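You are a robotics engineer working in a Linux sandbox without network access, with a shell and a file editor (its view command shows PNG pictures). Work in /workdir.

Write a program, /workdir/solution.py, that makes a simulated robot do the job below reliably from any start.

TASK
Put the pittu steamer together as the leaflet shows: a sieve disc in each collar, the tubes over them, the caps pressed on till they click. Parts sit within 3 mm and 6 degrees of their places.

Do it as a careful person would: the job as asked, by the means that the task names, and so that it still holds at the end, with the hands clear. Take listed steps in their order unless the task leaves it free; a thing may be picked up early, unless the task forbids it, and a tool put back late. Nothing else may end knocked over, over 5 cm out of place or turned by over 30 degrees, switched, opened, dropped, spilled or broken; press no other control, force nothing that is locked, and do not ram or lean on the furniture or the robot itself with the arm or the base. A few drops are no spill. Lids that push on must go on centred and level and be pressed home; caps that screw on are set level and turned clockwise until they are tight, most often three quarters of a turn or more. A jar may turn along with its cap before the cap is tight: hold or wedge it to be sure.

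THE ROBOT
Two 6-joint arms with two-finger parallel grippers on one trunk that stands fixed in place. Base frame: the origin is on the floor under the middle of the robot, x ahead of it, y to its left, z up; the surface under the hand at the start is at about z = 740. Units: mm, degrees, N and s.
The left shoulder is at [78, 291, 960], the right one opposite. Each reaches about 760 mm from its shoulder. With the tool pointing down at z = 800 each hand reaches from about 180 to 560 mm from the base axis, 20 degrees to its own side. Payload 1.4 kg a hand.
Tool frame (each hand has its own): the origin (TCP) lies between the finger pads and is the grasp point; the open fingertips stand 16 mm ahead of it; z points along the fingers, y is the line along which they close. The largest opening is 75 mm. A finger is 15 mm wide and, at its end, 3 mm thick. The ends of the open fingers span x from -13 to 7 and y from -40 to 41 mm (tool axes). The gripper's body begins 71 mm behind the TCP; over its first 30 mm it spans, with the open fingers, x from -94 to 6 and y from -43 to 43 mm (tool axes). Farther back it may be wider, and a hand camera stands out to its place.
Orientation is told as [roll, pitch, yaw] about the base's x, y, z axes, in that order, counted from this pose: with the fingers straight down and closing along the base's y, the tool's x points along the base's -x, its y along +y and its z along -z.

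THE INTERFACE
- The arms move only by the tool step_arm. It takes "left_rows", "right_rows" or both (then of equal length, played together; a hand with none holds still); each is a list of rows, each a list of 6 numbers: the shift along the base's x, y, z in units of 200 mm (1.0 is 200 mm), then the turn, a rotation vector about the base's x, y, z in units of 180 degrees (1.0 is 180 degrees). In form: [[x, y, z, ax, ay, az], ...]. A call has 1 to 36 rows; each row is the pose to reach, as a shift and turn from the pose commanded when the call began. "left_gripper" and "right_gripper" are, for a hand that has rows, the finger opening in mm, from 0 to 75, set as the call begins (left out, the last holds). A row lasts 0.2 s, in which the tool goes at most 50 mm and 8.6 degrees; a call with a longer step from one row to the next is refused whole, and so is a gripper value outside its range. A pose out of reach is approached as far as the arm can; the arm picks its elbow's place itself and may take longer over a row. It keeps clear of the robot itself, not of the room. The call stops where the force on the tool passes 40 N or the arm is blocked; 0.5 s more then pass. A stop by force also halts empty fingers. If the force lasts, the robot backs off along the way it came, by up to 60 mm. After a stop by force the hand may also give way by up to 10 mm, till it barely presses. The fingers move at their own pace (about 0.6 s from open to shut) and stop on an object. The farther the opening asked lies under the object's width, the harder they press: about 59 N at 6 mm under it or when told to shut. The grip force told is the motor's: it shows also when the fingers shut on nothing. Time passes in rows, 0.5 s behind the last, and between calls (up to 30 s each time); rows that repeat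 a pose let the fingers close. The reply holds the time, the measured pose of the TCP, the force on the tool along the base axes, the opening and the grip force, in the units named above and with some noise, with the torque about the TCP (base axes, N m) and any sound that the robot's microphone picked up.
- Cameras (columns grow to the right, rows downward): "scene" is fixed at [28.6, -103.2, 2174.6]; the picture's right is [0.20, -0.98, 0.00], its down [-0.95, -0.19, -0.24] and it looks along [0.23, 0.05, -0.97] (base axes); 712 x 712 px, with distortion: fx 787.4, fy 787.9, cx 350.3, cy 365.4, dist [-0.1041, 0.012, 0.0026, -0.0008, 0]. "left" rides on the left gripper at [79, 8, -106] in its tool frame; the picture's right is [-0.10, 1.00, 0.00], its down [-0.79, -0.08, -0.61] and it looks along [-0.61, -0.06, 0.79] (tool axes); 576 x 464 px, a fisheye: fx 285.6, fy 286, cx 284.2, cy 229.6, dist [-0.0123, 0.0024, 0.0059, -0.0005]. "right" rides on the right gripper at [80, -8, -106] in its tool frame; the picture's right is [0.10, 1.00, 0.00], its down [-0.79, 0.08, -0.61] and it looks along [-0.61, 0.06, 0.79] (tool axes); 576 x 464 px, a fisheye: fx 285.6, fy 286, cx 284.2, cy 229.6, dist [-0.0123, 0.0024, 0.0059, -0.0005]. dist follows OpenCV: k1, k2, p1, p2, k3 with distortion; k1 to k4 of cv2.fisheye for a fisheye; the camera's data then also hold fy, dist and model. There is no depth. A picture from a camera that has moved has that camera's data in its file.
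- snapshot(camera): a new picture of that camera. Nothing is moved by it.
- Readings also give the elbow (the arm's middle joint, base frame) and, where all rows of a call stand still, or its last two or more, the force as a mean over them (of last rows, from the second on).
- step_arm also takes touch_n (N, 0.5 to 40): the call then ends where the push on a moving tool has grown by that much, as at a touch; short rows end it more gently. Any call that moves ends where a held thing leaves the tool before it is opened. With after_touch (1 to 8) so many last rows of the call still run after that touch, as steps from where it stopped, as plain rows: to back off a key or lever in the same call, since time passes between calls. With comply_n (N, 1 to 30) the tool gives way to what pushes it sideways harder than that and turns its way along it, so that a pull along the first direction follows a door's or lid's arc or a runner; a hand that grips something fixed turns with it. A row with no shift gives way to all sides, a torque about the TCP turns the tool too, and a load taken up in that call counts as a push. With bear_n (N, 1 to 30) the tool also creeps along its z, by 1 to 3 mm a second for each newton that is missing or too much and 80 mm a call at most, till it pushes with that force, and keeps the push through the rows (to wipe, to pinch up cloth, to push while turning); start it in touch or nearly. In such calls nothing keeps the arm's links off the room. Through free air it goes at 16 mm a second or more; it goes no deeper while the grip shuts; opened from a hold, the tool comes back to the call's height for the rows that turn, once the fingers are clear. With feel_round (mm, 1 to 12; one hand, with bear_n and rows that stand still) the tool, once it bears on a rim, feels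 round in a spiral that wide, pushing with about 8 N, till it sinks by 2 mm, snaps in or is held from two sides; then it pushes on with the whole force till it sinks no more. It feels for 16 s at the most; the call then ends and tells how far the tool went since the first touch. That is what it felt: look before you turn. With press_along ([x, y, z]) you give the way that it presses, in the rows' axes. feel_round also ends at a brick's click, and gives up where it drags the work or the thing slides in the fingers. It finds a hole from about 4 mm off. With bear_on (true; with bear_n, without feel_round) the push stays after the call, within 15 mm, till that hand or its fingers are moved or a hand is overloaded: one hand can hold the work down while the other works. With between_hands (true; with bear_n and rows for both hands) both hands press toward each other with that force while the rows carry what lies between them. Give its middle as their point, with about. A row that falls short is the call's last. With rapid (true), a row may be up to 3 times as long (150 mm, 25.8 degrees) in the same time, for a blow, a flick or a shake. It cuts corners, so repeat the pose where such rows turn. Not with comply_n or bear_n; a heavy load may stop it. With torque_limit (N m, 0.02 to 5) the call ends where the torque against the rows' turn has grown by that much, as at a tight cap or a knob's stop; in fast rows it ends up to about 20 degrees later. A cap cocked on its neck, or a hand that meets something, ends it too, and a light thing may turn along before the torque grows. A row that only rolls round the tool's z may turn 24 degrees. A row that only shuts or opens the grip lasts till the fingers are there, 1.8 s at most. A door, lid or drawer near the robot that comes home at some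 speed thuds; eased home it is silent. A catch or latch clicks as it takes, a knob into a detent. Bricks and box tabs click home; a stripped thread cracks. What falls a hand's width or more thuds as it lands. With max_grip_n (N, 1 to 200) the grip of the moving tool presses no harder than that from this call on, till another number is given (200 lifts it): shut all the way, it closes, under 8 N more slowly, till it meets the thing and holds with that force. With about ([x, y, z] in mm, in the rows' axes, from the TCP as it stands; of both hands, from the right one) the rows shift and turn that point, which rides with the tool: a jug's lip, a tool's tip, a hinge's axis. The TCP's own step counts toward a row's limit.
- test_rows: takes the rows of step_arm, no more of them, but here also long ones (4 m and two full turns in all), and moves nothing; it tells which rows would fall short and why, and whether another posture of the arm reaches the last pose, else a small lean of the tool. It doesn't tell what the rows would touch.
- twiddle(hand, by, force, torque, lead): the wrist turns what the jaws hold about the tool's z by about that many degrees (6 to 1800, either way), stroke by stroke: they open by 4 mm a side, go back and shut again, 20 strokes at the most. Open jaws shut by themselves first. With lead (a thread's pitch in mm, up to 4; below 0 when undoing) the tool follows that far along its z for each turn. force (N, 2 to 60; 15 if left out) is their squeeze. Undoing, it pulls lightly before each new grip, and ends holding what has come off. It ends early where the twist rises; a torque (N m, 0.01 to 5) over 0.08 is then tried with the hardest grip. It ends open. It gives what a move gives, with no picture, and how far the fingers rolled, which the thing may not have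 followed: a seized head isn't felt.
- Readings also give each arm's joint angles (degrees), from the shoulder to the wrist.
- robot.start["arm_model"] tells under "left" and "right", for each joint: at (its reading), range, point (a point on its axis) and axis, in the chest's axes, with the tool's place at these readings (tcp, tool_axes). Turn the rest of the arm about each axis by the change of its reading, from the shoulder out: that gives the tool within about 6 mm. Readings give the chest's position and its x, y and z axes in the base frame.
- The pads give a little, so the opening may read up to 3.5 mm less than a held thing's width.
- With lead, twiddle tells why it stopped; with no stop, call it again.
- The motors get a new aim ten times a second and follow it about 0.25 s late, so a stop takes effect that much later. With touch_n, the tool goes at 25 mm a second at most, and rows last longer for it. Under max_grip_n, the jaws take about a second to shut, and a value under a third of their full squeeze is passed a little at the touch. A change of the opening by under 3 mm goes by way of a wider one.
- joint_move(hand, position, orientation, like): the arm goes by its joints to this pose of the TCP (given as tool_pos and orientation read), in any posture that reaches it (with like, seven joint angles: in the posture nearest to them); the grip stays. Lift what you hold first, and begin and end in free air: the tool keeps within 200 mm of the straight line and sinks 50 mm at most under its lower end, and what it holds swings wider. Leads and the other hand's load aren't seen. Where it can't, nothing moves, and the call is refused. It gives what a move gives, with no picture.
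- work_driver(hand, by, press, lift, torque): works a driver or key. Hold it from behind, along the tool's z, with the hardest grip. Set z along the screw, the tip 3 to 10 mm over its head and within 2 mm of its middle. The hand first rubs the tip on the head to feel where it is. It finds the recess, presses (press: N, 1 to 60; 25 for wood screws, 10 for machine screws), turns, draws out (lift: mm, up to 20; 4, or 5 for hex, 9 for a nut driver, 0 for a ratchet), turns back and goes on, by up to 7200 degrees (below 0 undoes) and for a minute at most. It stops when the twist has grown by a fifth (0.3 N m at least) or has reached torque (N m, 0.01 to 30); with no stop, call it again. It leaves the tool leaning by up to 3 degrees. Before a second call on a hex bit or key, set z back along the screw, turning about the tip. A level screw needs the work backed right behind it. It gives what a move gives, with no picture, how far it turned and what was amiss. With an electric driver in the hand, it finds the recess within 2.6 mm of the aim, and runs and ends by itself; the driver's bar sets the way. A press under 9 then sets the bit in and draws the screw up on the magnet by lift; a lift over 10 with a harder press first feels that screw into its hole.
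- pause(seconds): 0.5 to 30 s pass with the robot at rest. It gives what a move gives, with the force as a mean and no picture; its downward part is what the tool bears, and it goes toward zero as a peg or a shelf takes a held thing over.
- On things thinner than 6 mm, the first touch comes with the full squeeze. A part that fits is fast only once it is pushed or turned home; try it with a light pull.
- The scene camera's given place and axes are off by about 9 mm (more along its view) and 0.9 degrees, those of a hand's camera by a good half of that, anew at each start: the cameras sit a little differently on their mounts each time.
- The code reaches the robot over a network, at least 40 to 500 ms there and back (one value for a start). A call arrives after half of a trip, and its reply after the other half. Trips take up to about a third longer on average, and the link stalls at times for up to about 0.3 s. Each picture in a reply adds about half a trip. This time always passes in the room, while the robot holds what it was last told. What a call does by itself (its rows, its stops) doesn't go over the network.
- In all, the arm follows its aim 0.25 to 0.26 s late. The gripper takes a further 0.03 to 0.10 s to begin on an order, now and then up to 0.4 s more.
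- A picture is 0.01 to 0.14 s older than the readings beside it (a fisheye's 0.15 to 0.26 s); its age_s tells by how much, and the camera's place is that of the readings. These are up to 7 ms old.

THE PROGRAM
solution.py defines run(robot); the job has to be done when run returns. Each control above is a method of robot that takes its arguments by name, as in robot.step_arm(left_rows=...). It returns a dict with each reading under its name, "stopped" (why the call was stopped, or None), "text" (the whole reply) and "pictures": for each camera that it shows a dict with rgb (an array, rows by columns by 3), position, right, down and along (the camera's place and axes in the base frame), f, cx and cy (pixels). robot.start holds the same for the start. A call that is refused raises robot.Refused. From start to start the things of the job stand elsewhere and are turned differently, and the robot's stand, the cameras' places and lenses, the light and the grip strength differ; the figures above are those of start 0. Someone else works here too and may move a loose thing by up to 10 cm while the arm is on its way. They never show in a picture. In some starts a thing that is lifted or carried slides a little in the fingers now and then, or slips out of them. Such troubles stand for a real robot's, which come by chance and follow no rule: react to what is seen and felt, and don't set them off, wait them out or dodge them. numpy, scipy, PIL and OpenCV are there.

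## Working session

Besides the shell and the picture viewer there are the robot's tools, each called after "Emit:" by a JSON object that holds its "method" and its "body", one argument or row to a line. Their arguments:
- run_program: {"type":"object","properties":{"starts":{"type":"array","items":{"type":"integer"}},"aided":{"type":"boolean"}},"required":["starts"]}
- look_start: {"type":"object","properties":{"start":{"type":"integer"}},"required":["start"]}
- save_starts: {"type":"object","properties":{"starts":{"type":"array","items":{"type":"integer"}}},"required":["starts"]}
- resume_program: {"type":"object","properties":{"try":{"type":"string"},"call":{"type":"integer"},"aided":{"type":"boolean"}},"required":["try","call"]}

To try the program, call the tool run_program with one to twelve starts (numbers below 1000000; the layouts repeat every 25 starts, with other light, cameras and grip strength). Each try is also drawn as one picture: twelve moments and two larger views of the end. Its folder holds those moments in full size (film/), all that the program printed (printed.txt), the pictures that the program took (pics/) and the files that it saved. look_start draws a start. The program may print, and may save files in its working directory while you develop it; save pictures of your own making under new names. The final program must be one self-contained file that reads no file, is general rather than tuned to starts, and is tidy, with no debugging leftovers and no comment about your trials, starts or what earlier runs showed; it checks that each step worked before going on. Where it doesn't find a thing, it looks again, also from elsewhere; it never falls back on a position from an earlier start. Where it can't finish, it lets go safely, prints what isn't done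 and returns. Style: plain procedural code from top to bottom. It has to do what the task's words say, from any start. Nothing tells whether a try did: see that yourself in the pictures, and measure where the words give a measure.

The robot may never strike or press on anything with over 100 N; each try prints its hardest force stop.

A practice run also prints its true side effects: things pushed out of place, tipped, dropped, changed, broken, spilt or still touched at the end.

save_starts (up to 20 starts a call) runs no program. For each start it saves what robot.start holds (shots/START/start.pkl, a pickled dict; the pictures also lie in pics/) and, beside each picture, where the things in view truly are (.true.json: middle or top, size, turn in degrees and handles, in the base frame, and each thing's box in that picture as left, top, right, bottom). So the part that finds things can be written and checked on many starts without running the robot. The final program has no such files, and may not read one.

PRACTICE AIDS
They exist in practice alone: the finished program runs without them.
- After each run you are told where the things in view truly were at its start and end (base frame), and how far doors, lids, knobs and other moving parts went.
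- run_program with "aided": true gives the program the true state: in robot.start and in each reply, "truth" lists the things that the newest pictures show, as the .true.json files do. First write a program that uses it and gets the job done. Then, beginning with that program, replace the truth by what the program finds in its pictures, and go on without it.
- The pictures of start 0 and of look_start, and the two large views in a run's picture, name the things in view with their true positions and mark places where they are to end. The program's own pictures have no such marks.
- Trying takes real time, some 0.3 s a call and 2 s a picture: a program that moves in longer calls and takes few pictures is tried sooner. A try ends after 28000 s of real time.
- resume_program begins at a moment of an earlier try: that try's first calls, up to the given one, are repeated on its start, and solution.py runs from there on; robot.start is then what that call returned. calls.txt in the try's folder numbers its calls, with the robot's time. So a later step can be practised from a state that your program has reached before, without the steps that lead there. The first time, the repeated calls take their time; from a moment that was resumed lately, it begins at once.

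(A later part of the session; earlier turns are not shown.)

Emit:
{"method": "run_program", "body": {
  "starts": [3,12,13,17],
  "aided": true
}}

```text
start 3: the program ran to its end; ended at 151 s after 53 calls; force stops 0; side effects: none; picture: runs/010_start3/film.png
truly, at the start (base frame, mm): steamer pot middle [504.0, -51.0, 781.0], turned 84.0 degrees; three-collar lid middle [481.0, 332.0, 753.0], turned 95.0 degrees; sieve disc middle [295.0, 159.0, 751.0], turned -50.0 degrees; steaming tube middle [520.0, -250.0, 802.0], turned -14.0 degrees; sieve disc middle [283.0, -8.0, 751.0], turned -178.0 degrees; steaming tube middle [421.0, -309.0, 802.0], turned 1.0 degrees; sieve disc middle [495.0, 169.0, 751.0], turned 121.0 degrees; steaming tube middle [535.0, -366.0, 802.0], turned -111.0 degrees; tube cap middle [335.0, -103.0, 755.0], turned 163.0 degrees; tube cap middle [427.0, -220.0, 755.0], turned -111.0 degrees; tube cap middle [298.0, -298.0, 755.0], turned 26.0 degrees; leaflet middle [734.0, 14.0, 873.0], turned -93.0 degrees
truly, at the end (base frame, mm): steamer pot middle [504.0, -51.0, 781.0], turned 84.0 degrees; three-collar lid middle [508.0, -15.0, 835.0], turned 3.0 degrees; sieve disc middle [295.0, 159.0, 751.0], turned -50.0 degrees; steaming tube middle [520.0, -250.0, 802.0], turned -14.0 degrees; sieve disc middle [283.0, -8.0, 751.0], turned -178.0 degrees; steaming tube middle [421.0, -309.0, 802.0], turned 1.0 degrees; sieve disc middle [495.0, 169.0, 751.0], turned 121.0 degrees; steaming tube middle [535.0, -366.0, 802.0], turned -111.0 degrees; tube cap middle [335.0, -103.0, 755.0], turned 163.0 degrees; tube cap middle [427.0, -220.0, 755.0], turned -111.0 degrees; tube cap middle [298.0, -298.0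, 755.0], turned 26.0 degrees; wide pierced sleeve middle [445.0, -545.0, 778.0], turned -90.0 degrees; stove wick middle [310.0, -624.0, 774.0], turned -90.0 degrees; leaflet middle [734.0, 14.0, 873.0], turned -93.0 degrees; stove wick middle [350.0, -624.0, 774.0], turned -90.0 degrees

start 12: the program ran to its end; ended at 198 s after 71 calls; force stops 0; side effects: none; picture: runs/010_start12/film.png
truly, at the start (base frame, mm): steamer pot middle [465.0, -69.0, 781.0], turned -66.0 degrees; three-collar lid middle [484.0, 231.0, 753.0], turned -107.0 degrees; sieve disc middle [278.0, -33.0, 751.0], turned 111.0 degrees; steaming tube middle [544.0, -272.0, 802.0], turned 89.0 degrees; sieve disc middle [304.0, 155.0, 751.0], turned 125.0 degrees; steaming tube middle [606.0, -371.0, 802.0], turned -112.0 degrees; sieve disc middle [405.0, 402.0, 751.0], turned -55.0 degrees; steaming tube middle [344.0, -432.0, 802.0], turned -41.0 degrees; tube cap middle [476.0, -438.0, 755.0], turned -18.0 degrees; tube cap middle [276.0, -135.0, 755.0], turned 125.0 degrees; tube cap middle [389.0, -303.0, 755.0], turned 12.0 degrees; stove wick middle [310.0, -674.0, 774.0], turned -90.0 degrees; stove wick middle [350.0, -674.0, 774.0], turned -90.0 degrees; wide pierced sleeve middle [445.0, -595.0, 778.0], turned -90.0 degrees; stove wick middle [310.0, -710.0, 774.0], turned -90.0 degrees; stove wick middle [350.0, -710.0, 774.0], turned -90.0 degrees
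truly, at the end (base frame, mm): steamer pot middle [465.0, -68.0, 781.0], turned -66.0 degrees; three-collar lid middle [475.0, -74.0, 834.0], turned -162.0 degrees; sieve disc middle [423.0, -63.0, 849.0], turned 123.0 degrees; steaming tube middle [544.0, -272.0, 802.0], turned 89.0 degrees; sieve disc middle [304.0, 155.0, 751.0], turned 125.0 degrees; steaming tube middle [606.0, -371.0, 802.0], turned -112.0 degrees; sieve disc middle [346.0, 477.0, 751.0], turned -67.0 degrees; steaming tube middle [344.0, -432.0, 802.0], turned -41.0 degrees; tube cap middle [476.0, -438.0, 755.0], turned -18.0 degrees; tube cap middle [276.0, -135.0, 755.0], turned 125.0 degrees; tube cap middle [389.0, -303.0, 755.0], turned 12.0 degrees

start 13: the program ran to its end; ended at 242 s after 97 calls; force stops 0; side effects: none; picture: runs/010_start13/film.png
truly, at the start (base frame, mm): steamer pot middle [422.0, -32.0, 781.0], turned 76.0 degrees; three-collar lid middle [565.0, 280.0, 753.0], turned -14.0 degrees; sieve disc middle [629.0, -1.0, 751.0], turned -12.0 degrees; steaming tube middle [505.0, -237.0, 802.0], turned 174.0 degrees; sieve disc middle [406.0, 342.0, 751.0], turned 52.0 degrees; steaming tube middle [617.0, -390.0, 802.0], turned 72.0 degrees; sieve disc middle [376.0, 163.0, 751.0], turned 45.0 degrees; steaming tube middle [402.0, -310.0, 802.0], turned -105.0 degrees; tube cap middle [594.0, -86.0, 755.0], turned 45.0 degrees; tube cap middle [608.0, -288.0, 755.0], turned -158.0 degrees; tube cap middle [443.0, -404.0, 755.0], turned -26.0 degrees; stove wick middle [360.0, -674.0, 774.0], turned -90.0 degrees; stove wick middle [400.0, -674.0, 774.0], turned -90.0 degrees; wide pierced sleeve middle [495.0, -595.0, 778.0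], turned -90.0 degrees; stove wick middle [360.0, -710.0, 774.0], turned -90.0 degrees; stove wick middle [400.0, -710.0, 774.0], turned -90.0 degrees
truly, at the end (base frame, mm): steamer pot middle [422.0, -32.0, 781.0], turned 76.0 degrees; three-collar lid middle [423.0, -32.0, 827.0], turned -43.0 degrees; sieve disc middle [629.0, -1.0, 751.0], turned -12.0 degrees; steaming tube middle [505.0, -237.0, 802.0], turned 174.0 degrees; sieve disc middle [458.0, 6.0, 846.0], turned 9.0 degrees; steaming tube middle [617.0, -390.0, 802.0], turned 72.0 degrees; sieve disc middle [372.0, -20.0, 846.0], turned 22.0 degrees; steaming tube middle [402.0, -310.0, 802.0], turned -105.0 degrees; tube cap middle [594.0, -86.0, 755.0], turned 45.0 degrees; tube cap middle [608.0, -288.0, 755.0], turned -158.0 degrees; tube cap middle [443.0, -404.0, 755.0], turned -26.0 degrees; leaflet middle [796.0, -88.0, 873.0], turned -91.0 degrees

start 17: the program ran to its end; ended at 237 s after 94 calls; force stops 0; side effects: none; picture: runs/010_start17/film.png
truly, at the start (base frame, mm): steamer pot middle [489.0, -82.0, 781.0], turned -96.0 degrees; three-collar lid middle [577.0, 195.0, 753.0], turned -89.0 degrees; sieve disc middle [442.0, 216.0, 751.0], turned 108.0 degrees; steaming tube middle [515.0, -396.0, 802.0], turned -168.0 degrees; sieve disc middle [334.0, 237.0, 751.0], turned -63.0 degrees; steaming tube middle [649.0, -395.0, 802.0], turned -74.0 degrees; sieve disc middle [429.0, 312.0, 751.0], turned -17.0 degrees; steaming tube middle [321.0, -250.0, 802.0], turned 154.0 degrees; tube cap middle [420.0, -305.0, 755.0], turned 85.0 degrees; tube cap middle [527.0, -309.0, 755.0], turned 178.0 degrees; tube cap middle [406.0, -418.0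, 755.0], turned -70.0 degrees; stove wick middle [360.0, -724.0, 774.0], turned -90.0 degrees; stove wick middle [400.0, -724.0, 774.0], turned -90.0 degrees; wide pierced sleeve middle [495.0, -645.0, 778.0], turned -90.0 degrees; stove wick middle [360.0, -760.0, 774.0], turned -90.0 degrees; stove wick middle [400.0, -760.0, 774.0], turned -90.0 degrees
truly, at the end (base frame, mm): steamer pot middle [489.0, -82.0, 781.0], turned -96.0 degrees; three-collar lid middle [489.0, -83.0, 827.0], turned -122.0 degrees; sieve disc middle [490.0, -31.0, 846.0], turned 82.0 degrees; steaming tube middle [515.0, -396.0, 802.0], turned -168.0 degrees; sieve disc middle [334.0, 237.0, 751.0], turned -63.0 degrees; steaming tube middle [649.0, -395.0, 802.0], turned -74.0 degrees; sieve disc middle [445.0, -109.0, 849.0], turned -66.0 degrees; steaming tube middle [321.0, -250.0, 802.0], turned 154.0 degrees; tube cap middle [420.0, -305.0, 755.0], turned 85.0 degrees; tube cap middle [527.0, -309.0, 755.0], turned 178.0 degrees; tube cap middle [406.0, -418.0, 755.0], turned -70.0 degrees
```

```bash
cd /workdir && grep -v "track\|found\|glide\|route" runs/010_start3/dev.txt | cut -c1-230; echo; grep -v "track\|found\|glide\|route\|settle " runs/010_start13/dev.txt | cut -c1-230
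```

```text
[20 77] PLAN lid {'cost': np.float64(16.0), 'arm': 'left', 'part': None, 'seat': None, 'lean': 26, 'side': -1, 'pick_yaw': np.float64(390.4), 'place_yaw': np.float64(-58.1)}
[22 85]   look lid [486.1  324.78 740.  ] tilt 0.0 True 0.72 116.3 | true ([481.0, 332.0], [740.0, 766.0], 0)
[24 89]   look lid [481.83 323.31 740.  ] tilt 0.0 True 0.63 29.2 | true ([481.0, 332.0], [740.0, 766.0], 0)
[24 89]   settle 0 [-5.97 -0.78 -0.42] 1.87
[25 92]   settle 1 [-1.74 -0.43  1.7 ] 0.46
[26 94]   settle 2 [-1.64 -0.21  1.88] 0.46
[27 95]   settle 3 [-1.53 -0.21  1.88] 0.46
[28 97]   settle 4 [-1.37 -0.17  1.82] 0.45
[29 99]   settle 5 [-0.51 -0.16  2.2 ] 0.35
[30 100]   gripped 48.2 57.2 [-0.73  0.28 -2.18]
[32 104]   look lid [472.2  323.68 775.93] tilt 2.3 True 0.8 5.3 | true ([470.0, 332.0], [771.0, 806.0], 2)
[32 104]   in hand 48.2 [-0.57 -0.02 -2.66  1.07 -3.92  2.51]
[34 111]   look lid [490.11 -41.22 864.39] tilt 0.7 True 0.8 1.1 | true ([499.0, -17.0], [850.0, 894.0], 5)
[34 111]   look pot [491.17 -39.   739.98] tilt 0.0 None 0.55 31.0 | true ([504.0, -51.0], [740.0, 822.0], 0)
[36 115]   look lid [494.08 -41.6  832.67] tilt 0.9 True 0.79 0.6 | true ([504.0, -16.0], [819.0, 861.0], 4)
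[36 115]   look pot [491.17 -39.   739.98] tilt 0.0 None 0.55 31.0 | true ([504.0, -51.0], [740.0, 822.0], 0)
[36 115]   settle 0 [-2.18  1.89 -6.69] 0.53
[37 117]   settle 1 [-2.87  3.3  -4.24] 0.96
[38 119]   settle 2 [-2.12  2.38 -2.37] 0.82
[39 121]   settle 3 [-0.68  1.89 -3.57] 0.5
[40 123]   settle 4 [-1.09  2.78 -4.03] 0.69
[41 125]   settle 5 [-3.2   0.96 -0.37] 1.11
[42 127]   settle 6 [-2.09  0.89 -1.4 ] 0.59
[42 127]   settled False [ 2.8  -1.59 13.4 ]
[43 129]   entered [ 2.53 -2.15 13.  ] [-6.1  5.3 -2.5]
[44 129]   look lid [493.99 -41.62 827.44] tilt 4.1 True 0.82 255.6 | true ([505.0, -15.0], [818.0, 856.0], 3)
[44 129]   look pot [491.17 -39.   739.98] tilt 0.0 None 0.55 31.0 | true ([504.0, -51.0], [740.0, 822.0], 0)
[44 129]   entered [ 2.81 -2.62 13.46] [-6.1  5.3 -2.5]
[45 133]   down [ 5.14 -5.63 11.22] [ 3.  -2.4  4. ]
[46 136]   push 5 lead [-0.    1.93  1.17  2.19 -1.18  0.65] force [-6.8  5.2 -0.6] moved [-0.14  1.27  0.59  1.56 -0.96  0.32] None 
[46 136]   pushed [ 5.6  -4.21 11.3 ] [-6.8  5.2 -0.6]
[48 137]   look lid [497.35 -43.26 825.93] tilt 5.5 True 0.81 3.1 | true ([508.0, -17.0], [817.0, 854.0], 3)
[48 137]   look pot [491.17 -39.   739.98] tilt 0.0 None 0.55 31.0 | true ([504.0, -51.0], [740.0, 822.0], 0)
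[48 137]   eased [ 6.17 -4.25 11.95] [-6.5  6.2 -2.8]
[51 142]   look pot [489.98 -39.27 739.98] tilt 0.0 True 0.34 4.7 | true ([504.0, -51.0], [740.0, 822.0], 0)
[51 142]   look lid [499.8  -37.89 814.5 ] tilt 0.1 True 0.34 93.8 | true ([508.0, -15.0], [806.0, 864.0], 9)
[51 142]   left [9.67 1.33 0.52]
[51 142] PLAN disc {'cost': np.float64(13.0), 'arm': 'left', 'part': None, 'seat': None, 'lean': 26, 'side': 0, 'pick_yaw': np.float64(-54.0), 'place_yaw': np.float64(-32.8)}
[53 151]   look disc [280.67  -3.63 740.01] tilt 0.0 False 0.1 11.3 | true ([283.0, -8.0], [740.0, 762.0], 0)
[53 151] pick failed
[53 151] cpu 45.063794747

[20 59] PLAN lid {'cost': np.float64(2.6), 'arm': 'left', 'part': None, 'seat': None, 'lean': 18, 'side': 1, 'pick_yaw': np.float64(-13.8), 'place_yaw': np.float64(-42.5)}
[22 68]   look lid [564.42 281.48 740.  ] tilt 0.0 True 0.87 5.0 | true ([565.0, 280.0], [740.0, 766.0], 0)
[24 72]   look lid [564.53 281.3  740.  ] tilt 0.0 True 0.81 5.1 | true ([565.0, 280.0], [740.0, 766.0], 0)
[26 76]   gripped 48.6 56.2 [ 0.19 -0.56 -2.25]
[28 80]   look lid [557.35 281.93 770.99] tilt 1.6 True 0.85 0.1 | true ([558.0, 280.0], [767.0, 802.0], 2)
[28 80]   in hand 48.6 [ 0.05 -0.05 -2.17 -0.04 -0.29 -0.46]
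[30 87]   look lid [422.56 -30.51 852.76] tilt 0.6 True 0.83 2.8 | true ([422.0, -31.0], [847.0, 880.0], 1)
[30 87]   look pot [421.77 -30.76 740.  ] tilt 0.0 None 0.95 1.5 | true ([422.0, -32.0], [740.0, 822.0], 0)
[32 91]   look lid [422.52 -31.33 830.11] tilt 0.3 True 0.84 0.3 | true ([422.0, -33.0], [827.0, 856.0], 1)
[32 91]   look pot [421.77 -30.76 740.  ] tilt 0.0 None 0.95 1.5 | true ([422.0, -32.0], [740.0, 822.0], 0)
[38 105]   settled False [ 1.72 -0.84 12.8 ]
[39 107]   entered [ 1.1  -0.09 11.2 ] [-6.2  4.7 -4.7]
[40 107]   look lid [422.58 -30.52 823.62] tilt 0.4 True 0.85 53.0 | true ([423.0, -32.0], [818.0, 849.0], 1)
[40 107]   look pot [421.77 -30.76 740.  ] tilt 0.0 None 0.95 1.5 | true ([422.0, -32.0], [740.0, 822.0], 0)
[40 107]   entered [0.82 0.23 9.62] [-6.2  4.7 -4.7]
[41 111]   down [ 1.29 -0.13  4.67] [-6.1  4.5 -4.1]
[42 114]   push 5 lead [-0.    1.68  1.01  1.01  1.58 -0.54] force [ 4.5 -3.4  0.9] moved [ 0.05  1.01  0.66  0.63  1.14 -0.38] None 
[42 114]   pushed [0.83 0.09 4.32] [ 4.5 -3.4  0.9]
[44 116]   look lid [423.4  -30.92 818.57] tilt 0.7 True 0.86 3.9 | true ([423.0, -32.0], [814.0, 843.0], 1)
[44 116]   look pot [421.77 -30.76 740.  ] tilt 0.0 None 0.95 1.5 | true ([422.0, -32.0], [740.0, 822.0], 0)
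[44 116]   eased [ 1.64 -0.18  4.56] [-2.7  1.9 -4. ]
[47 122]   look pot [418.28 -33.8  740.  ] tilt 0.0 True 0.4 26.2 | true ([422.0, -32.0], [740.0, 822.0], 0)
[47 122]   look lid [422.7  -30.7  813.96] tilt 0.2 True 0.88 3.6 | true ([423.0, -32.0], [814.0, 840.0], 0)
[47 122]   left [ 5.55  3.31 -0.04]
[47 122] PLAN disc {'cost': np.float64(6.9), 'arm': 'left', 'part': None, 'seat': None, 'lean': 18, 'side': 0, 'pick_yaw': np.float64(6.9), 'place_yaw': np.float64(-36.3)}
[49 131]   look disc [404.72 342.44 740.  ] tilt 0.0 True 0.79 2.8 | true ([406.0, 342.0], [740.0, 762.0], 0)
[51 136]   look disc [404.86 343.12 740.  ] tilt 0.0 True 0.72 6.1 | true ([406.0, 342.0], [740.0, 762.0], 0)
[52 138]   gripped 10.6 55.9 [ 0.12  0.56 -0.58]
[54 142]   look disc [404.46 342.63 780.26] tilt 0.3 True 0.75 0.3 | true ([406.0, 341.0], [781.0, 804.0], 0)
[54 142]   in hand 10.6 [ 0.06 -0.14 -0.39 -0.35 -0.13 -0.03]
[56 150]   look disc [460.47   4.17 875.7 ] tilt 0.7 True 0.78 5.4 | true ([459.0, 2.0], [875.0, 898.0], 1)
[56 150]   look pot [417.45 -34.46 740.01] tilt 0.0 True 0.43 1.7 | true ([422.0, -32.0], [740.0, 822.0], 0)
[56 150]   look lid [423.26 -30.94 814.02] tilt 0.3 True 0.87 4.6 | true ([423.0, -32.0], [814.0, 840.0], 0)
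[58 154]   look disc [455.63   8.63 845.01] tilt 0.6 True 0.83 2.2 | true ([458.0, 10.0], [845.0, 867.0], 0)
[58 154]   look pot [416.66 -34.49 740.01] tilt 0.0 True 0.3 16.0 | true ([422.0, -32.0], [740.0, 822.0], 0)
[58 154]   look lid [422.   -32.14 814.02] tilt 0.4 True 0.85 45.1 | true ([423.0, -32.0], [814.0, 840.0], 0)
[64 168]   settled False [ 0.52 -1.49  9.44]
[65 171]   entered [ 0.12 -0.93  5.18] [-2.7  0.5 -1.2]
[66 171]   look disc [456.97   5.6  839.33] tilt 0.3 True 0.75 1.3 | true ([457.0, 6.0], [840.0, 863.0], 1)
[66 171]   look lid [422.   -32.23 814.04] tilt 0.4 True 0.85 1.3 | true ([423.0, -32.0], [814.0, 840.0], 0)
[66 171]   entered [ 0.06 -0.79  4.72] [-2.7  0.5 -1.2]
[67 174]   down [ 0.04 -0.77  0.07] [ 6.6 -4.4  3.3]
[68 177]   push 5 lead [-0.    1.71  1.05  1.33  0.2  -0.05] force [ 0.6 -0.7  3.5] moved [-0.02  0.11  0.15 -0.   -0.   -0.03] None 
[68 177]   pushed [-0.19 -0.35 -0.81] [ 0.6 -0.7  3.5]
[70 179]   look disc [457.07   5.14 834.32] tilt 0.3 True 0.88 2.7 | true ([458.0, 6.0], [835.0, 858.0], 1)
[70 179]   look lid [421.96 -32.34 814.03] tilt 0.5 True 0.87 2.6 | true ([423.0, -32.0], [814.0, 840.0], 0)
[70 179]   eased [ 0.4  -0.98  0.05] [ 1.8 -1.1  0.7]
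[73 185]   look pot [416.35 -34.86 740.01] tilt 0.0 True 0.38 8.6 | true ([422.0, -32.0], [740.0, 822.0], 0)
[73 185]   look lid [422.03 -32.33 813.95] tilt 0.4 True 0.86 6.4 | true ([423.0, -32.0], [814.0, 840.0], 0)
[73 185]   look disc [457.41   6.16 834.34] tilt 0.1 True 0.67 0.9 | true ([458.0, 6.0], [835.0, 857.0], 0)
[73 185]   left [ 0.48 -0.16  0.06]
[73 185] PLAN disc {'cost': np.float64(7.0), 'arm': 'left', 'part': None, 'seat': None, 'lean': 18, 'side': 0, 'pick_yaw': np.float64(-23.3), 'place_yaw': np.float64(-45.9)}
[75 193]   look disc [376.63 163.86 740.  ] tilt 0.0 True 0.81 8.7 | true ([376.0, 163.0], [740.0, 762.0], 0)
[77 197]   look disc [376.6  163.99 740.  ] tilt 0.0 True 0.78 6.5 | true ([376.0, 163.0], [740.0, 762.0], 0)
[80 204]   gripped 10.5 56.2 [-0.93 -0.14 -0.44]
[82 208]   look disc [377.04 163.43 779.54] tilt 0.5 True 0.86 0.3 | true ([377.0, 163.0], [781.0, 803.0], 1)
[82 208]   in hand 10.5 [-1.02 -0.18 -0.34  0.46  0.81 -0.07]
[84 215]   look disc [371.67 -20.93 871.95] tilt 0.2 True 0.63 2.0 | true ([371.0, -22.0], [872.0, 894.0], 0)
[84 215]   look pot [417.22 -34.57 740.01] tilt 0.0 True 0.3 3.1 | true ([422.0, -32.0], [740.0, 822.0], 0)
[84 215]   look lid [423.1  -32.13 814.11] tilt 0.4 True 0.83 7.2 | true ([423.0, -32.0], [814.0, 840.0], 0)
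[86 219]   look disc [374.5  -23.88 847.63] tilt 1.2 True 0.59 2.8 | true ([375.0, -22.0], [847.0, 871.0], 1)
[86 219]   look pot [417.15 -34.23 740.01] tilt 0.0 True 0.33 14.5 | true ([422.0, -32.0], [740.0, 822.0], 0)
[86 219]   look lid [423.15 -32.2  814.15] tilt 0.3 True 0.81 24.0 | true ([423.0, -32.0], [814.0, 840.0], 0)
[88 224]   settled True [ 1.01 -0.69  8.53]
[89 227]   entered [0.07 0.16 3.65] [-3.8  3.3 -1. ]
[90 227]   look disc [372.09 -20.75 838.28] tilt 0.4 True 0.77 5.3 | true ([372.0, -20.0], [839.0, 861.0], 0)
[90 227]   look lid [423.13 -32.26 814.15] tilt 0.3 True 0.86 2.2 | true ([423.0, -32.0], [814.0, 840.0], 0)
[90 227]   entered [-0.22  0.65  3.64] [-3.8  3.3 -1. ]
[91 230]   down [-0.15  0.12  0.54] [-1.9  2.4  1.2]
[92 233]   push 5 lead [-0.    1.54  1.02  1.34  0.2  -0.05] force [0.7 0.1 3.7] moved [-0.07  0.12  0.07  0.16  0.02  0.03] None 
[92 233]   pushed [-0.15  0.6  -0.07] [0.7 0.1 3.7]
[94 234]   look disc [372.45 -20.53 835.19] tilt 0.5 True 0.85 19.6 | true ([372.0, -20.0], [835.0, 858.0], 1)
[94 234]   look lid [423.14 -32.28 814.15] tilt 0.4 True 0.86 1.3 | true ([423.0, -32.0], [814.0, 840.0], 0)
[94 234]   eased [0.06 0.69 0.79] [-1.6  1.5 -1.5]
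[97 241]   look pot [418.66 -27.86 740.01] tilt 0.0 True 0.38 79.4 | true ([422.0, -32.0], [740.0, 822.0], 0)
[97 241]   look lid [423.02 -32.3  814.05] tilt 0.4 True 0.81 15.7 | true ([423.0, -32.0], [814.0, 840.0], 0)
[97 241]   look disc [372.77 -21.46 834.29] tilt 0.1 True 0.67 1.1 | true ([372.0, -20.0], [835.0, 857.0], 0)
[97 241]   left [ 0.63 -0.21 -0.01]
[97 241] PLAN tube {'cost': inf}
[97 241] cpu 27.36047443
```

```bash
cd /workdir && cat tools/mont.py tools/crop.py; python - <<'E'
import cv2,numpy as np
ims=[cv2.imread(f'runs/010_start{s}/map.png') for s in (3,12,13,17)]
cv2.imwrite('view/a.png',np.vstack([np.hstack(ims[:2]),np.hstack(ims[2:])]))
E
ls runs/010_start3/*.jpg runs/010_start12/*.jpg | xargs -n 20
```

```text
import sys, cv2, numpy as np
out=sys.argv[1]; nc=int(sys.argv[2]); sc=float(sys.argv[3]); fs=sys.argv[4:]
ims=[cv2.imread(f) for f in fs]
ims=[cv2.resize(i,None,fx=sc,fy=sc,interpolation=cv2.INTER_AREA if sc<1 else cv2.INTER_CUBIC) for i in ims]
h=max(i.shape[0] for i in ims); w=max(i.shape[1] for i in ims)
nr=(len(ims)+nc-1)//nc
M=np.zeros((nr*h,nc*w,3),np.uint8)
for k,(i,f) in enumerate(zip(ims,fs)):
    cv2.putText(i,'/'.join(f.split('/')[-3:]).replace('pics/',''),(4,14),0,0.45,(0,255,255),1)
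    M[k//nc*h:k//nc*h+i.shape[0],k%nc*w:k%nc*w+i.shape[1]]=i
cv2.imwrite(out,M)
import sys, cv2, numpy as np
# out ncols scale file,x,y,w,h ...
out=sys.argv[1]; nc=int(sys.argv[2]); sc=float(sys.argv[3]); ims=[]
for a in sys.argv[4:]:
    f,x,y,w,h=a.split(','); x,y,w,h=map(int,(x,y,w,h))
    i=cv2.imread(f)[y:y+h,x:x+w].astype(np.float32)
    i=np.clip(i*235/np.percentile(i,99.5),0,255).astype(np.uint8)
    ims.append(cv2.resize(i,None,fx=sc,fy=sc,interpolation=cv2.INTER_CUBIC)[::-1,::-1] if 'scene' not in f else cv2.resize(i,None,fx=sc,fy=sc,interpolation=cv2.INTER_CUBIC))
h=max(i.shape[0] for i in ims); w=max(i.shape[1] for i in ims); nr=(len(ims)+nc-1)//nc
M=np.zeros((nr*h,nc*w,3),np.uint8)
for k,i in enumerate(ims): M[k//nc*h:k//nc*h+i.shape[0],k%nc*w:k%nc*w+i.shape[1]]=i
cv2.imwrite(out,M)
runs/010_start12/o022.jpg runs/010_start12/o024.jpg runs/010_start12/o027.jpg runs/010_start12/o029.jpg runs/010_start12/o031.jpg runs/010_start12/o038.jpg runs/010_start12/o042.jpg runs/010_start12/o045.jpg runs/010_start12/o048.jpg runs/010_start12/o050.jpg runs/010_start12/o053.jpg runs/010_start12/o055.jpg runs/010_start12/o057.jpg runs/010_start12/o061.jpg runs/010_start12/o065.jpg runs/010_start12/o068.jpg runs/010_start12/o071.jpg runs/010_start3/o022.jpg runs/010_start3/o024.jpg runs/010_start3/o032.jpg
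runs/010_start3/o034.jpg runs/010_start3/o036.jpg runs/010_start3/o044.jpg runs/010_start3/o048.jpg runs/010_start3/o051.jpg runs/010_start3/o053.jpg
```

View /workdir/view/a.png

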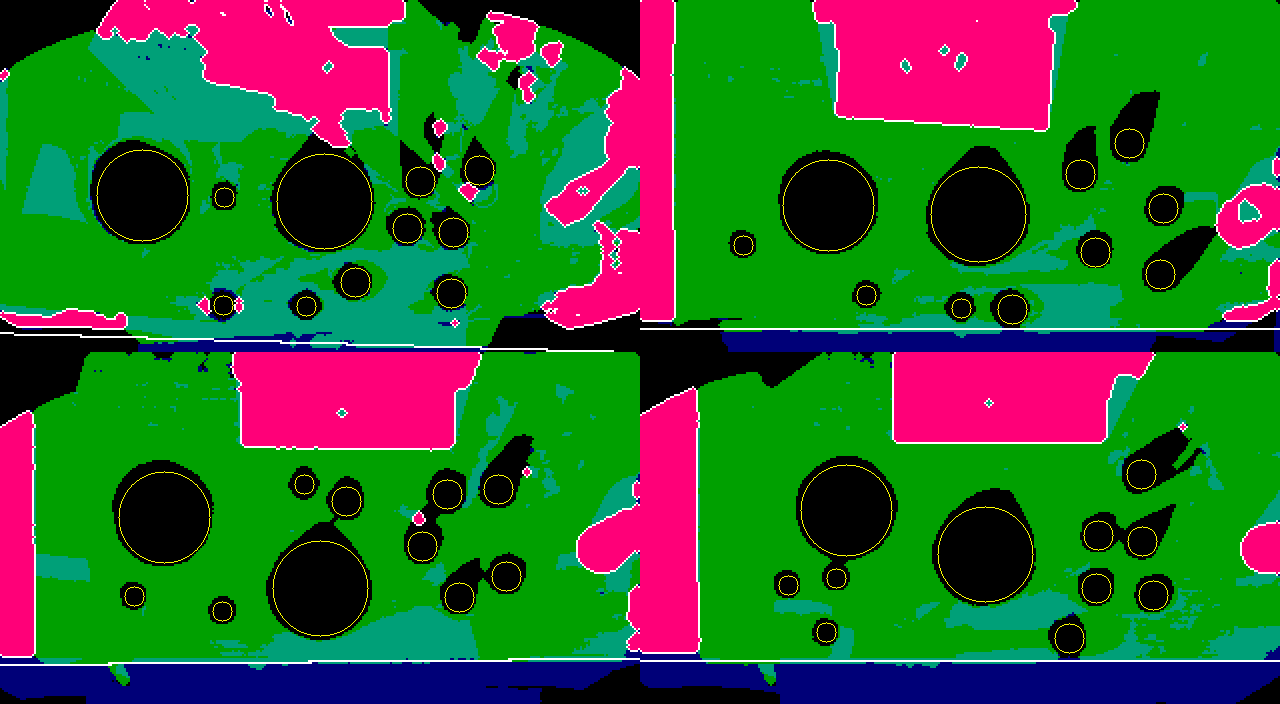

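```bash
cd /workdir && awk -F'[][ ]' '$2<=20' runs/010_start3/dev.txt | cut -c1-150; ls runs/010_start3/pics/*.png | xargs -n 30
```

```text
[4 4] found scene pot [502. -46.] 0.91
[4 4] found scene cap [ 294. -294.] 0.93
[4 4] found scene cap [ 330. -102.] 0.91
[4 4] found scene cap [ 422. -218.] 0.77
[4 4] found scene tube [ 530. -366.] 0.67
[4 4] found scene tube [ 418. -306.] 0.63
[4 4] found scene tube [ 518. -250.] 0.58
[5 4]   track left pot [485.61 -40.53 740.  ] True 0.53 4.6
[5 4]   track left tube [ 520.22 -355.04  740.  ] False 0.15 0.7
[5 4]   track left tube [ 401.22 -296.86  740.  ] True 0.35 17.7
[5 4]   track left tube [ 499.81 -234.87  740.  ] False 0.22 0.2
[5 4]   track left cap [ 278.02 -287.86  740.  ] False 0.03 0.6
[5 4]   track left cap [310.78 -91.55 740.  ] False 0.17 0.4
[5 4]   track left cap [ 405.4  -206.71  740.  ] False 0.18 0.2
[5 4] found left cap [338. -94.] 0.72
[5 4] found left cap [ 422. -218.] 0.61
[5 4] found left disc [322. 166.] 0.71
[5 4] found left disc [294.   2.] 0.64
[5 4] found left disc [606. 386.] 0.63
[5 4] found left tube [ 510. -270.] 0.43
[6 4]   track right pot [473.81 -36.67 739.99] True 0.53 9.3
[6 4]   track right disc [315.77 163.27 740.  ] False 0.04 4.1
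[6 4]   track right disc [287.29   0.63 740.  ] True 0.67 7.8
[6 4]   track right tube [ 505.96 -272.27  740.  ] False 0.11 10.4
[6 4]   track right tube [ 394.   -300.75  740.  ] False 0.02 17.7
[6 4]   track right cap [330.21 -96.78 740.  ] False 0.18 5.1
[6 4]   track right cap [ 413.73 -223.05  740.  ] False -0.01 3.3
[6 4] found right cap [ 462. -194.] 0.88
[6 4] found right cap [350. -86.] 0.88
[6 4] found right cap [ 330. -286.] 0.87
[6 4] found right disc [282. 166.] 0.62
[6 4] found right tube [ 450. -290.] 0.57
[6 4] found right tube [ 562. -214.] 0.56
[7 27]   glide l 14 push [ 1.  1. -1. -1. -1. -1.] miss [ 0.12  0.2  -0.39  0.12  0.05  0.25]
[8 27]   track left pot [472.58 -39.82 739.99] True 0.47 18.4
[8 27]   track left disc [285.28 169.75 740.  ] False 0.06 1.7
[8 27]   track left disc [284.9    0.23 740.  ] True 0.66 11.3
[8 27]   track left disc [595.13 374.94 740.  ] False 0.25 4.7
[8 27]   track left tube [ 446.72 -288.3   740.  ] False 0.05 3.1
[8 27]   track left tube [ 388.83 -302.12  740.01] True 0.31 33.8
[8 27]   track left cap [ 451.68 -193.74  740.  ] False 0.2 6.4
[8 27]   track left cap [345.15 -85.75 740.  ] False 0.17 5.6
[8 27]   track left cap [ 324.23 -285.06  740.  ] False 0.25 6.8
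[8 27] found left lid [514. 322.] 0.56
[8 27] found left cap [ 326. -102.] 0.69
[8 27] found left disc [306. 162.] 0.8
[8 27] found left disc [514. 150.] 0.68
[9 38]   glide l 11 push [-1.  1.  1. -1.  1.  1.] miss [ 0.03  0.03  0.4  -0.13 -0.07 -0.17]
[10 38]   track left pot [468.88 -38.42 739.98] True 0.75 21.4
[10 38]   track left lid [505.29 325.33 740.  ] True 0.41 72.8
[10 38]   track left disc [514.71 148.57 740.  ] False -0.01 5.1
[10 38] found left disc [494. 170.] 0.73
[11 46]   glide l 12 push [ 1.  1. -1. -1.  1.  1.] miss [-0.08 -0.22  0.14 -0.14 -0.18  0.24]
[12 46]   track left pot [475.92 -41.47 739.98] True 0.6 35.3
[12 46]   track left lid [501.65 326.66 740.  ] True 0.86 37.6
[12 46]   track left disc [498.4  164.44 740.  ] True 0.62 41.8
[13 53]   glide l 18 push [-1. -1.  1.  1. -1. -1.] miss [-0.27 -0.66  0.04 -0.15 -0.01 -0.52]
[14 57]   glide r 14 push [ 1.  1. -1. -1.  1. -1.] miss [-0.12 -0.02 -0.06 -0.05 -0.02 -0.18]
[15 57]   track right pot [474.21 -44.66 739.98] True 0.57 4.1
[15 57]   track right lid [501.22 326.23 740.  ] False 0.19 37.6
[15 57]   track right disc [306.1  156.56 740.  ] False 0.02 3.2
[15 57]   track right disc [282.05  -3.59 740.01] True 0.72 11.3
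[15 57]   track right tube [ 388.96 -307.86  740.01] False 0.01 33.8
[15 57]   track right tube [ 544.89 -218.04  740.  ] True 0.55 26.3
[15 57]   track right cap [331.59 -99.42 740.  ] True 0.47 62.9
[15 57] found right cap [ 442. -198.] 0.93
[15 57] found right cap [ 318. -286.] 0.87
[15 57] found right disc [278. 166.] 0.65
[15 57] found right tube [ 566. -338.] 0.59
[16 66]   glide r 11 push [-1. -1.  1. -1.  1.  1.] miss [ 0.22 -0.18  0.26 -0.02 -0.21 -0.06]
[17 66]   track right pot [480.29 -46.1  739.98] True 0.65 31.8
[17 66]   track right tube [ 561.27 -345.28  740.  ] True 0.46 48.6
[17 66]   track right tube [ 390.13 -309.49  740.01] False 0.08 33.8
[17 66]   track right tube [ 543.47 -221.33  740.  ] False 0.11 26.3
[17 66]   track right cap [ 325.68 -105.96  740.  ] True 0.9 32.2
[17 66]   track right cap [ 436.78 -205.29  740.  ] True 0.48 31.0
[17 66]   track right cap [ 307.95 -294.55  740.  ] True 0.87 117.8
[17 66] found right tube [ 426. -298.] 0.58
[18 72]   glide r 12 push [ 1.  1. -1. -1.  1.  1.] miss [-0.18 -0.11 -0.03  0.36 -0.03  0.19]
[19 72]   track right pot [492.12 -40.23 739.98] True 0.55 31.0
[19 72]   track right disc [499.01 161.36 740.  ] False 0.03 41.8
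[19 72]   track right tube [ 554.13 -349.6   740.  ] True 0.74 33.8
[19 72]   track right tube [ 429.06 -296.97  740.  ] True 0.46 5.5
[19 72]   track right tube [ 530.93 -231.05  740.  ] True 0.56 56.9
[20 77]   glide r 18 push [-1. -1.  1.  1. -1. -1.] miss [ 0.55 -0.46 -0.23  0.13  0.31  0.48]
[20 77] PLAN lid {'cost': np.float64(16.0), 'arm': 'left', 'part': None, 'seat': None, 'lean': 26, 'side': -1, 'pick_yaw': np.float64(390.4), 'place_y
[20 77]   route 1 1205 16 52
runs/010_start3/pics/000_left.png runs/010_start3/pics/000_right.png runs/010_start3/pics/000_scene.png runs/010_start3/pics/004_scene.png runs/010_start3/pics/005_left.png runs/010_start3/pics/007_right.png runs/010_start3/pics/011_left.png runs/010_start3/pics/014_left.png runs/010_start3/pics/017_left.png runs/010_start3/pics/021_right.png runs/010_start3/pics/024_right.png runs/010_start3/pics/027_right.png runs/010_start3/pics/032_left.png runs/010_start3/pics/034_left.png runs/010_start3/pics/045_left.png runs/010_start3/pics/048_left.png runs/010_start3/pics/050_left.png runs/010_start3/pics/060_left.png runs/010_start3/pics/065_left.png runs/010_start3/pics/069_left.png runs/010_start3/pics/072_left.png
```

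```bash
cd /workdir && grep "^\[5 \|^\[6 " runs/009_start3/dev.txt | cut -c1-150; python tools/mont.py view/a.png 2 1 runs/009_start3/pics/005_left.png runs/010_start3/pics/005_left.png; diff <(python -m json.tool runs/009_start3/pics/005_left.json) <(python -m json.tool runs/010_start3/pics/005_left.json)
```

```text
[5 4]   track left pot [498.85 -55.69 740.  ] True 0.71 5.9
[5 4]   track left tube [ 528.89 -371.05  740.  ] True 0.46 0.5
[5 4]   track left tube [ 415.19 -314.42  740.  ] True 0.4 0.4
[5 4]   track left tube [ 514.45 -254.96  740.  ] True 0.44 0.3
[5 4]   track left cap [ 292.29 -302.66  740.  ] True 0.35 0.7
[5 4]   track left cap [ 331.39 -106.78  740.  ] True 0.73 1.9
[5 4]   track left cap [ 422.8  -224.13  740.  ] True 0.69 0.5
[5 4] found left lid [478. 326.] 0.69
[5 4] found left disc [294. 154.] 0.77
[5 4] found left disc [282. -14.] 0.65
[5 4] found left disc [494. 162.] 0.63
[6 4]   track right pot [501.73 -54.29 740.  ] True 0.72 4.1
[6 4]   track right lid [480.79 329.24 740.  ] True 0.55 2.1
[6 4]   track right disc [294.38 157.22 740.  ] True 0.63 1.0
[6 4]   track right disc [281.84  -9.25 740.  ] True 0.71 1.9
[6 4]   track right disc [493.54 166.84 740.  ] True 0.64 0.3
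[6 4]   track right tube [ 532.1  -366.27  740.  ] True 0.53 0.5
[6 4]   track right tube [ 418.41 -309.75  740.  ] True 0.53 1.7
[6 4]   track right tube [ 517.72 -250.17  740.  ] True 0.59 1.0
[6 4]   track right cap [ 296.02 -297.72  740.  ] True 0.89 1.3
[6 4]   track right cap [ 333.15 -103.09  740.  ] True 0.91 0.2
[6 4]   track right cap [ 424.72 -220.1   740.  ] True 0.93 0.2
3,5c3,5
<         138.9,
<         298.9,
<         1132.8
---
>         139.1,
>         299.2,
>         1132.2
8c8
<         0.1757,
---
>         0.1755,
10c10
<         0.0221
---
>         0.0233
13,15c13,15
<         0.5573,
<         -0.118,
<         0.8219
---
>         0.5537,
>         -0.1183,
>         0.8242
18,20c18,20
<         0.8115,
<         -0.1321,
<         -0.5692
---
>         0.814,
>         -0.1318,
>         -0.5657
33c33
<     "age_s": 0.163
---
>     "age_s": 0.179
```

View /workdir/view/a.png

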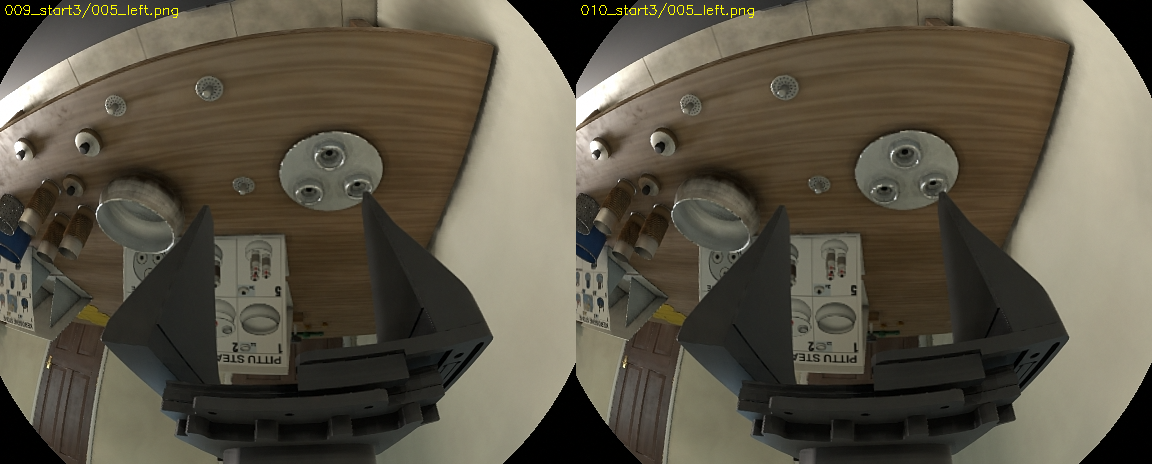

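```bash
cd /workdir && awk -F'[][ ]' '$2>=30 && $2<=68' runs/010_start13/dev.txt | grep "settle\|glide" | cut -c1-150; echo; grep -v "track\|found\|glide\|route\|settle \|look pot" runs/010_start12/dev.txt | cut -c1-170
```

```text
[31 91]   glide l 7 push [ 0.7  0.9  1.  -1.  -1.  -1. ] miss [-0.12 -0.09 -0.29  0.14 -0.16 -0.05]
[32 91]   settle 0 [ 0.17 -0.13 -4.11] 0.3
[33 94]   glide l 2 push [ 0. -1.  1. -1.  1.  0.] miss [-0.    0.13  0.33 -0.3  -0.05  0.1 ]
[33 94]   settle 1 [ 0.3  -0.73  2.13] 0.13
[34 96]   glide l 2 push [ 0. -1. -1.  1.  0.  0.] miss [-0.03  0.14  0.13  0.15  0.02 -0.04]
[34 96]   settle 2 [ 0.87 -1.63  1.54] 0.38
[35 98]   glide l 2 push [ 1. -1. -1. -1.  0.  1.] miss [-0.12  0.12 -0.86  0.25  0.04  0.01]
[35 98]   settle 3 [-3.34  1.9  -3.48] 0.61
[36 100]   glide l 2 push [ 0.  0.  1. -1.  0.  0.] miss [-0.01  0.02  0.11 -0.09 -0.03 -0.03]
[36 100]   settle 4 [ 0.03 -0.63  1.24] 0.13
[37 103]   glide l 2 push [ 0. -1. -1.  1.  0.  0.] miss [-0.05  0.07  0.25 -0.01  0.01 -0.05]
[37 103]   settle 5 [ 0.39 -1.46  1.52] 0.26
[38 105]   glide l 2 push [ 1.  0. -1.  0.  0.  0.] miss [-0.05  0.09 -0.3   0.16 -0.03  0.02]
[38 105]   settle 6 [-0.8   0.13 -0.8 ] 0.07
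[38 105]   settled False [ 1.72 -0.84 12.8 ]
[39 107]   glide l 4 push [0. 1. 0. 0. 0. 0.] miss [-0.01 -0.74  0.19 -0.12  0.03 -0.02]
[41 111]   glide l 7 push [ 0.1  1.   1.  -1.   0.   0.1] miss [-0.08 -0.62 -0.65  0.98 -0.12  0.03]
[46 122]   glide l 8 push [-0.4 -1.  -1.   1.  -0.1 -0.4] miss [ 0.03  0.07  0.11  0.47  0.05 -0.05]
[48 131]   glide l 29 push [-1. -1.  1. -1.  1.  1.] miss [ 0.1  -0.84  0.16 -0.03  0.24 -0.06]
[50 136]   glide l 9 push [-1.  1.  1. -1. -1. -1.] miss [-0.14 -0.01  0.02 -0.17 -0.1  -0.26]
[51 136]   settle 0 [-0.11  0.43  0.52] 0.21
[53 142]   glide l 8 push [ 0.1 -1.  -1.   1.   0.   0.1] miss [ 0.07  0.01 -0.19  0.42 -0.01 -0.01]
[55 150]   glide l 30 push [ 1.   1.  -1.  -1.  -0.8  1. ] miss [ 0.1  -0.23  0.11 -0.83 -0.18  0.38]
[57 154]   glide l 7 push [-0.9  1.   1.  -1.   1.  -1. ] miss [-0.02 -0.21  0.3   0.29 -0.26 -0.38]
[58 154]   settle 0 [ 0.39 -3.57 -1.23] 1.25
[59 158]   glide l 3 push [ 1. -1.  1. -1.  1.  1.] miss [ 0.02  0.6  -0.26  0.32  0.1  -0.03]
[59 158]   settle 1 [ 1.   -0.88  3.72] 0.65
[60 160]   glide l 2 push [ 0. -1.  1. -1. -1.  0.] miss [ 0.11  0.62 -0.39  0.42  0.2   0.01]
[60 160]   settle 2 [1.35 0.07 3.57] 0.62
[61 162]   glide l 2 push [-1. -1.  1. -1. -1.  0.] miss [ 0.05 -0.26  0.03  0.19  0.19 -0.03]
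[61 162]   settle 3 [ 0.67 -0.07 -1.99] 0.12
[62 164]   glide l 2 push [ 0.  1.  0. -1. -1.  0.] miss [ 0.03 -0.06 -0.02 -0.28  0.    0.02]
[62 164]   settle 4 [-0.47  1.47 -0.76] 0.35
[63 166]   glide l 2 push [0. 0. 0. 1. 1. 0.] miss [ 0.02 -0.05  0.1   0.08 -0.2  -0.07]
[63 166]   settle 5 [ 1.17  0.25 -0.42] 0.14
[64 168]   glide l 2 push [ 0.  0.  0. -1.  1.  0.] miss [ 0.   -0.02 -0.11 -0.01 -0.23  0.09]
[64 168]   settle 6 [ 0.26  0.85 -0.94] 0.21
[64 168]   settled False [ 0.52 -1.49  9.44]
[65 171]   glide l 4 push [0. 1. 0. 0. 0. 0.] miss [-0.02 -0.32  0.06 -0.1  -0.01 -0.02]
[67 174]   glide l 5 push [ 0.1  1.   1.  -1.   0.   0.1] miss [-0.06 -0.16 -0.43  0.58 -0.   -0.01]

[20 71] PLAN lid {'cost': np.float64(11.6), 'arm': 'left', 'part': None, 'seat': None, 'lean': 26, 'side': 1, 'pick_yaw': np.float64(12.7), 'place_yaw': np.float64(-42.3)
[22 78]   look lid [482.77 232.06 740.  ] tilt 0.0 True 0.85 6.7 | true ([484.0, 231.0], [740.0, 766.0], 0)
[24 82]   look lid [482.73 232.2  740.  ] tilt 0.0 True 0.78 4.6 | true ([484.0, 231.0], [740.0, 766.0], 0)
[25 84]   gripped 48.2 53.7 [ 0.76 -0.03  0.56]
[27 88]   look lid [479.04 232.63 778.42] tilt 1.0 True 0.78 0.2 | true ([480.0, 231.0], [777.0, 808.0], 1)
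[27 88]   in hand 48.2 [ 1.09 -0.16  0.61  0.02 -0.21 -0.3 ]
[29 96]   look lid [463.42 -66.97 863.37] tilt 0.4 True 0.8 1.4 | true ([463.0, -68.0], [860.0, 887.0], 0)
[31 101]   look lid [461.55 -67.59 826.32] tilt 0.8 True 0.8 0.2 | true ([463.0, -68.0], [821.0, 852.0], 1)
[36 113]   settled True [ 0.27 -0.6  10.82]
[37 115]   entered [ 0.61 -0.81 11.26] [-2.9  2.4 -3.8]
[38 115]   look lid [465.1  -68.7  825.26] tilt 0.4 True 0.81 0.4 | true ([467.0, -69.0], [823.0, 850.0], 0)
[38 115]   entered [ 0.59 -0.82 11.24] [-2.9  2.4 -3.8]
[39 120]   down [ 5.44 -4.64  8.67] [ 3.5 -3.9  0.5]
[40 122]   push 5 lead [-0.    1.89  1.09  1.52  1.54 -0.64] force [-8.8  6.  -2.5] moved [-0.    1.48  0.02  1.38  1.2  -0.48] None 
[40 122]   pushed [ 6.1  -4.83  9.21] [-8.8  6.  -2.5]
[42 124]   look lid [474.57 -75.55 828.8 ] tilt 2.8 True 0.8 0.1 | true ([476.0, -75.0], [821.0, 858.0], 2)
[42 124]   eased [10.38 -6.51 13.82] [-10.1   8.3  -5.8]
[45 131]   look lid [471.87 -75.85 814.72] tilt 0.7 True 0.57 115.2 | true ([475.0, -74.0], [809.0, 859.0], 5)
[45 131]   left [ 7.13 -7.53  0.71]
[45 131] PLAN disc {'cost': np.float64(11.5), 'arm': 'left', 'part': None, 'seat': None, 'lean': 26, 'side': 0, 'pick_yaw': np.float64(-56.8), 'place_yaw': np.float64(-45
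[48 142]   look disc [277.96 -32.89 740.  ] tilt 0.0 True 0.78 13.9 | true ([278.0, -33.0], [740.0, 762.0], 0)
[50 146]   look disc [277.89 -32.95 740.  ] tilt 0.0 True 0.64 1.7 | true ([278.0, -33.0], [740.0, 762.0], 0)
[51 149]   gripped 10.6 53.9 [-0.63  0.06  0.41]
[53 152]   look disc [281.1  -38.42 787.19] tilt 1.0 True 0.77 0.1 | true ([282.0, -39.0], [788.0, 811.0], 1)
[53 152]   in hand 10.6 [-0.85 -0.04  0.25  0.23  0.06 -0.22]
[55 159]   look disc [423.46 -67.73 878.99] tilt 1.0 True 0.75 2.5 | true ([426.0, -66.0], [878.0, 901.0], 1)
[55 159]   look lid [473.4  -75.11 815.81] tilt 0.5 True 0.64 15.0 | true ([475.0, -74.0], [809.0, 859.0], 5)
[57 163]   look disc [421.63 -63.16 845.8 ] tilt 0.5 True 0.72 3.3 | true ([422.0, -64.0], [846.0, 868.0], 0)
[57 163]   look lid [473.55 -74.61 815.99] tilt 0.5 True 0.53 10.1 | true ([475.0, -74.0], [809.0, 859.0], 5)
[59 168]   settled True [ 0.7  -1.07  8.75]
[60 171]   entered [ 0.19 -0.85  5.79] [-5.4  5.5 -3. ]
[61 171]   look disc [423.21 -64.18 842.53] tilt 1.0 True 0.77 0.6 | true ([425.0, -63.0], [843.0, 866.0], 1)
[61 171]   look lid [473.45 -74.78 816.  ] tilt 0.5 True 0.58 10.4 | true ([475.0, -74.0], [809.0, 859.0], 5)
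[61 171]   entered [ 0.49 -0.84  5.74] [-5.4  5.5 -3. ]
[62 174]   down [ 0.44 -0.6   1.88] [-1.2  1.1  1. ]
[63 178]   push 5 lead [-0.    1.75  1.08  1.58  0.05 -0.01] force [-3.7  3.2  2.1] moved [-0.05  0.11  0.07  0.2  -0.05 -0.14] None 
[63 178]   pushed [ 0.34 -0.15  1.35] [-3.7  3.2  2.1]
[65 179]   look disc [423.64 -63.51 838.75] tilt 1.0 True 0.72 0.9 | true ([424.0, -63.0], [839.0, 862.0], 1)
[65 179]   look lid [473.45 -74.75 816.06] tilt 0.5 True 0.58 4.6 | true ([475.0, -74.0], [809.0, 859.0], 5)
[65 179]   eased [ 0.53 -0.74  1.73] [-4.7  3.2 -0.8]
[68 185]   look lid [473.75 -74.67 816.24] tilt 0.5 True 0.61 11.5 | true ([475.0, -74.0], [809.0, 859.0], 5)
[68 185]   look disc [422.06 -62.3  836.81] tilt 0.2 True 0.66 2.3 | true ([423.0, -63.0], [835.0, 862.0], 5)
[68 185]   left [-1.    0.77 -0.09]
[68 185] PLAN disc {'cost': np.float64(16.8), 'arm': 'left', 'part': None, 'seat': None, 'lean': 33, 'side': 0, 'pick_yaw': np.float64(16.6), 'place_yaw': np.float64(-36.
[71 197]   look disc [404.98 402.91 740.  ] tilt 0.0 False 0.02 0.8 | true ([346.0, 477.0], [740.0, 762.0], 0)
[71 197] pick failed
[71 197] cpu 36.12499338
```

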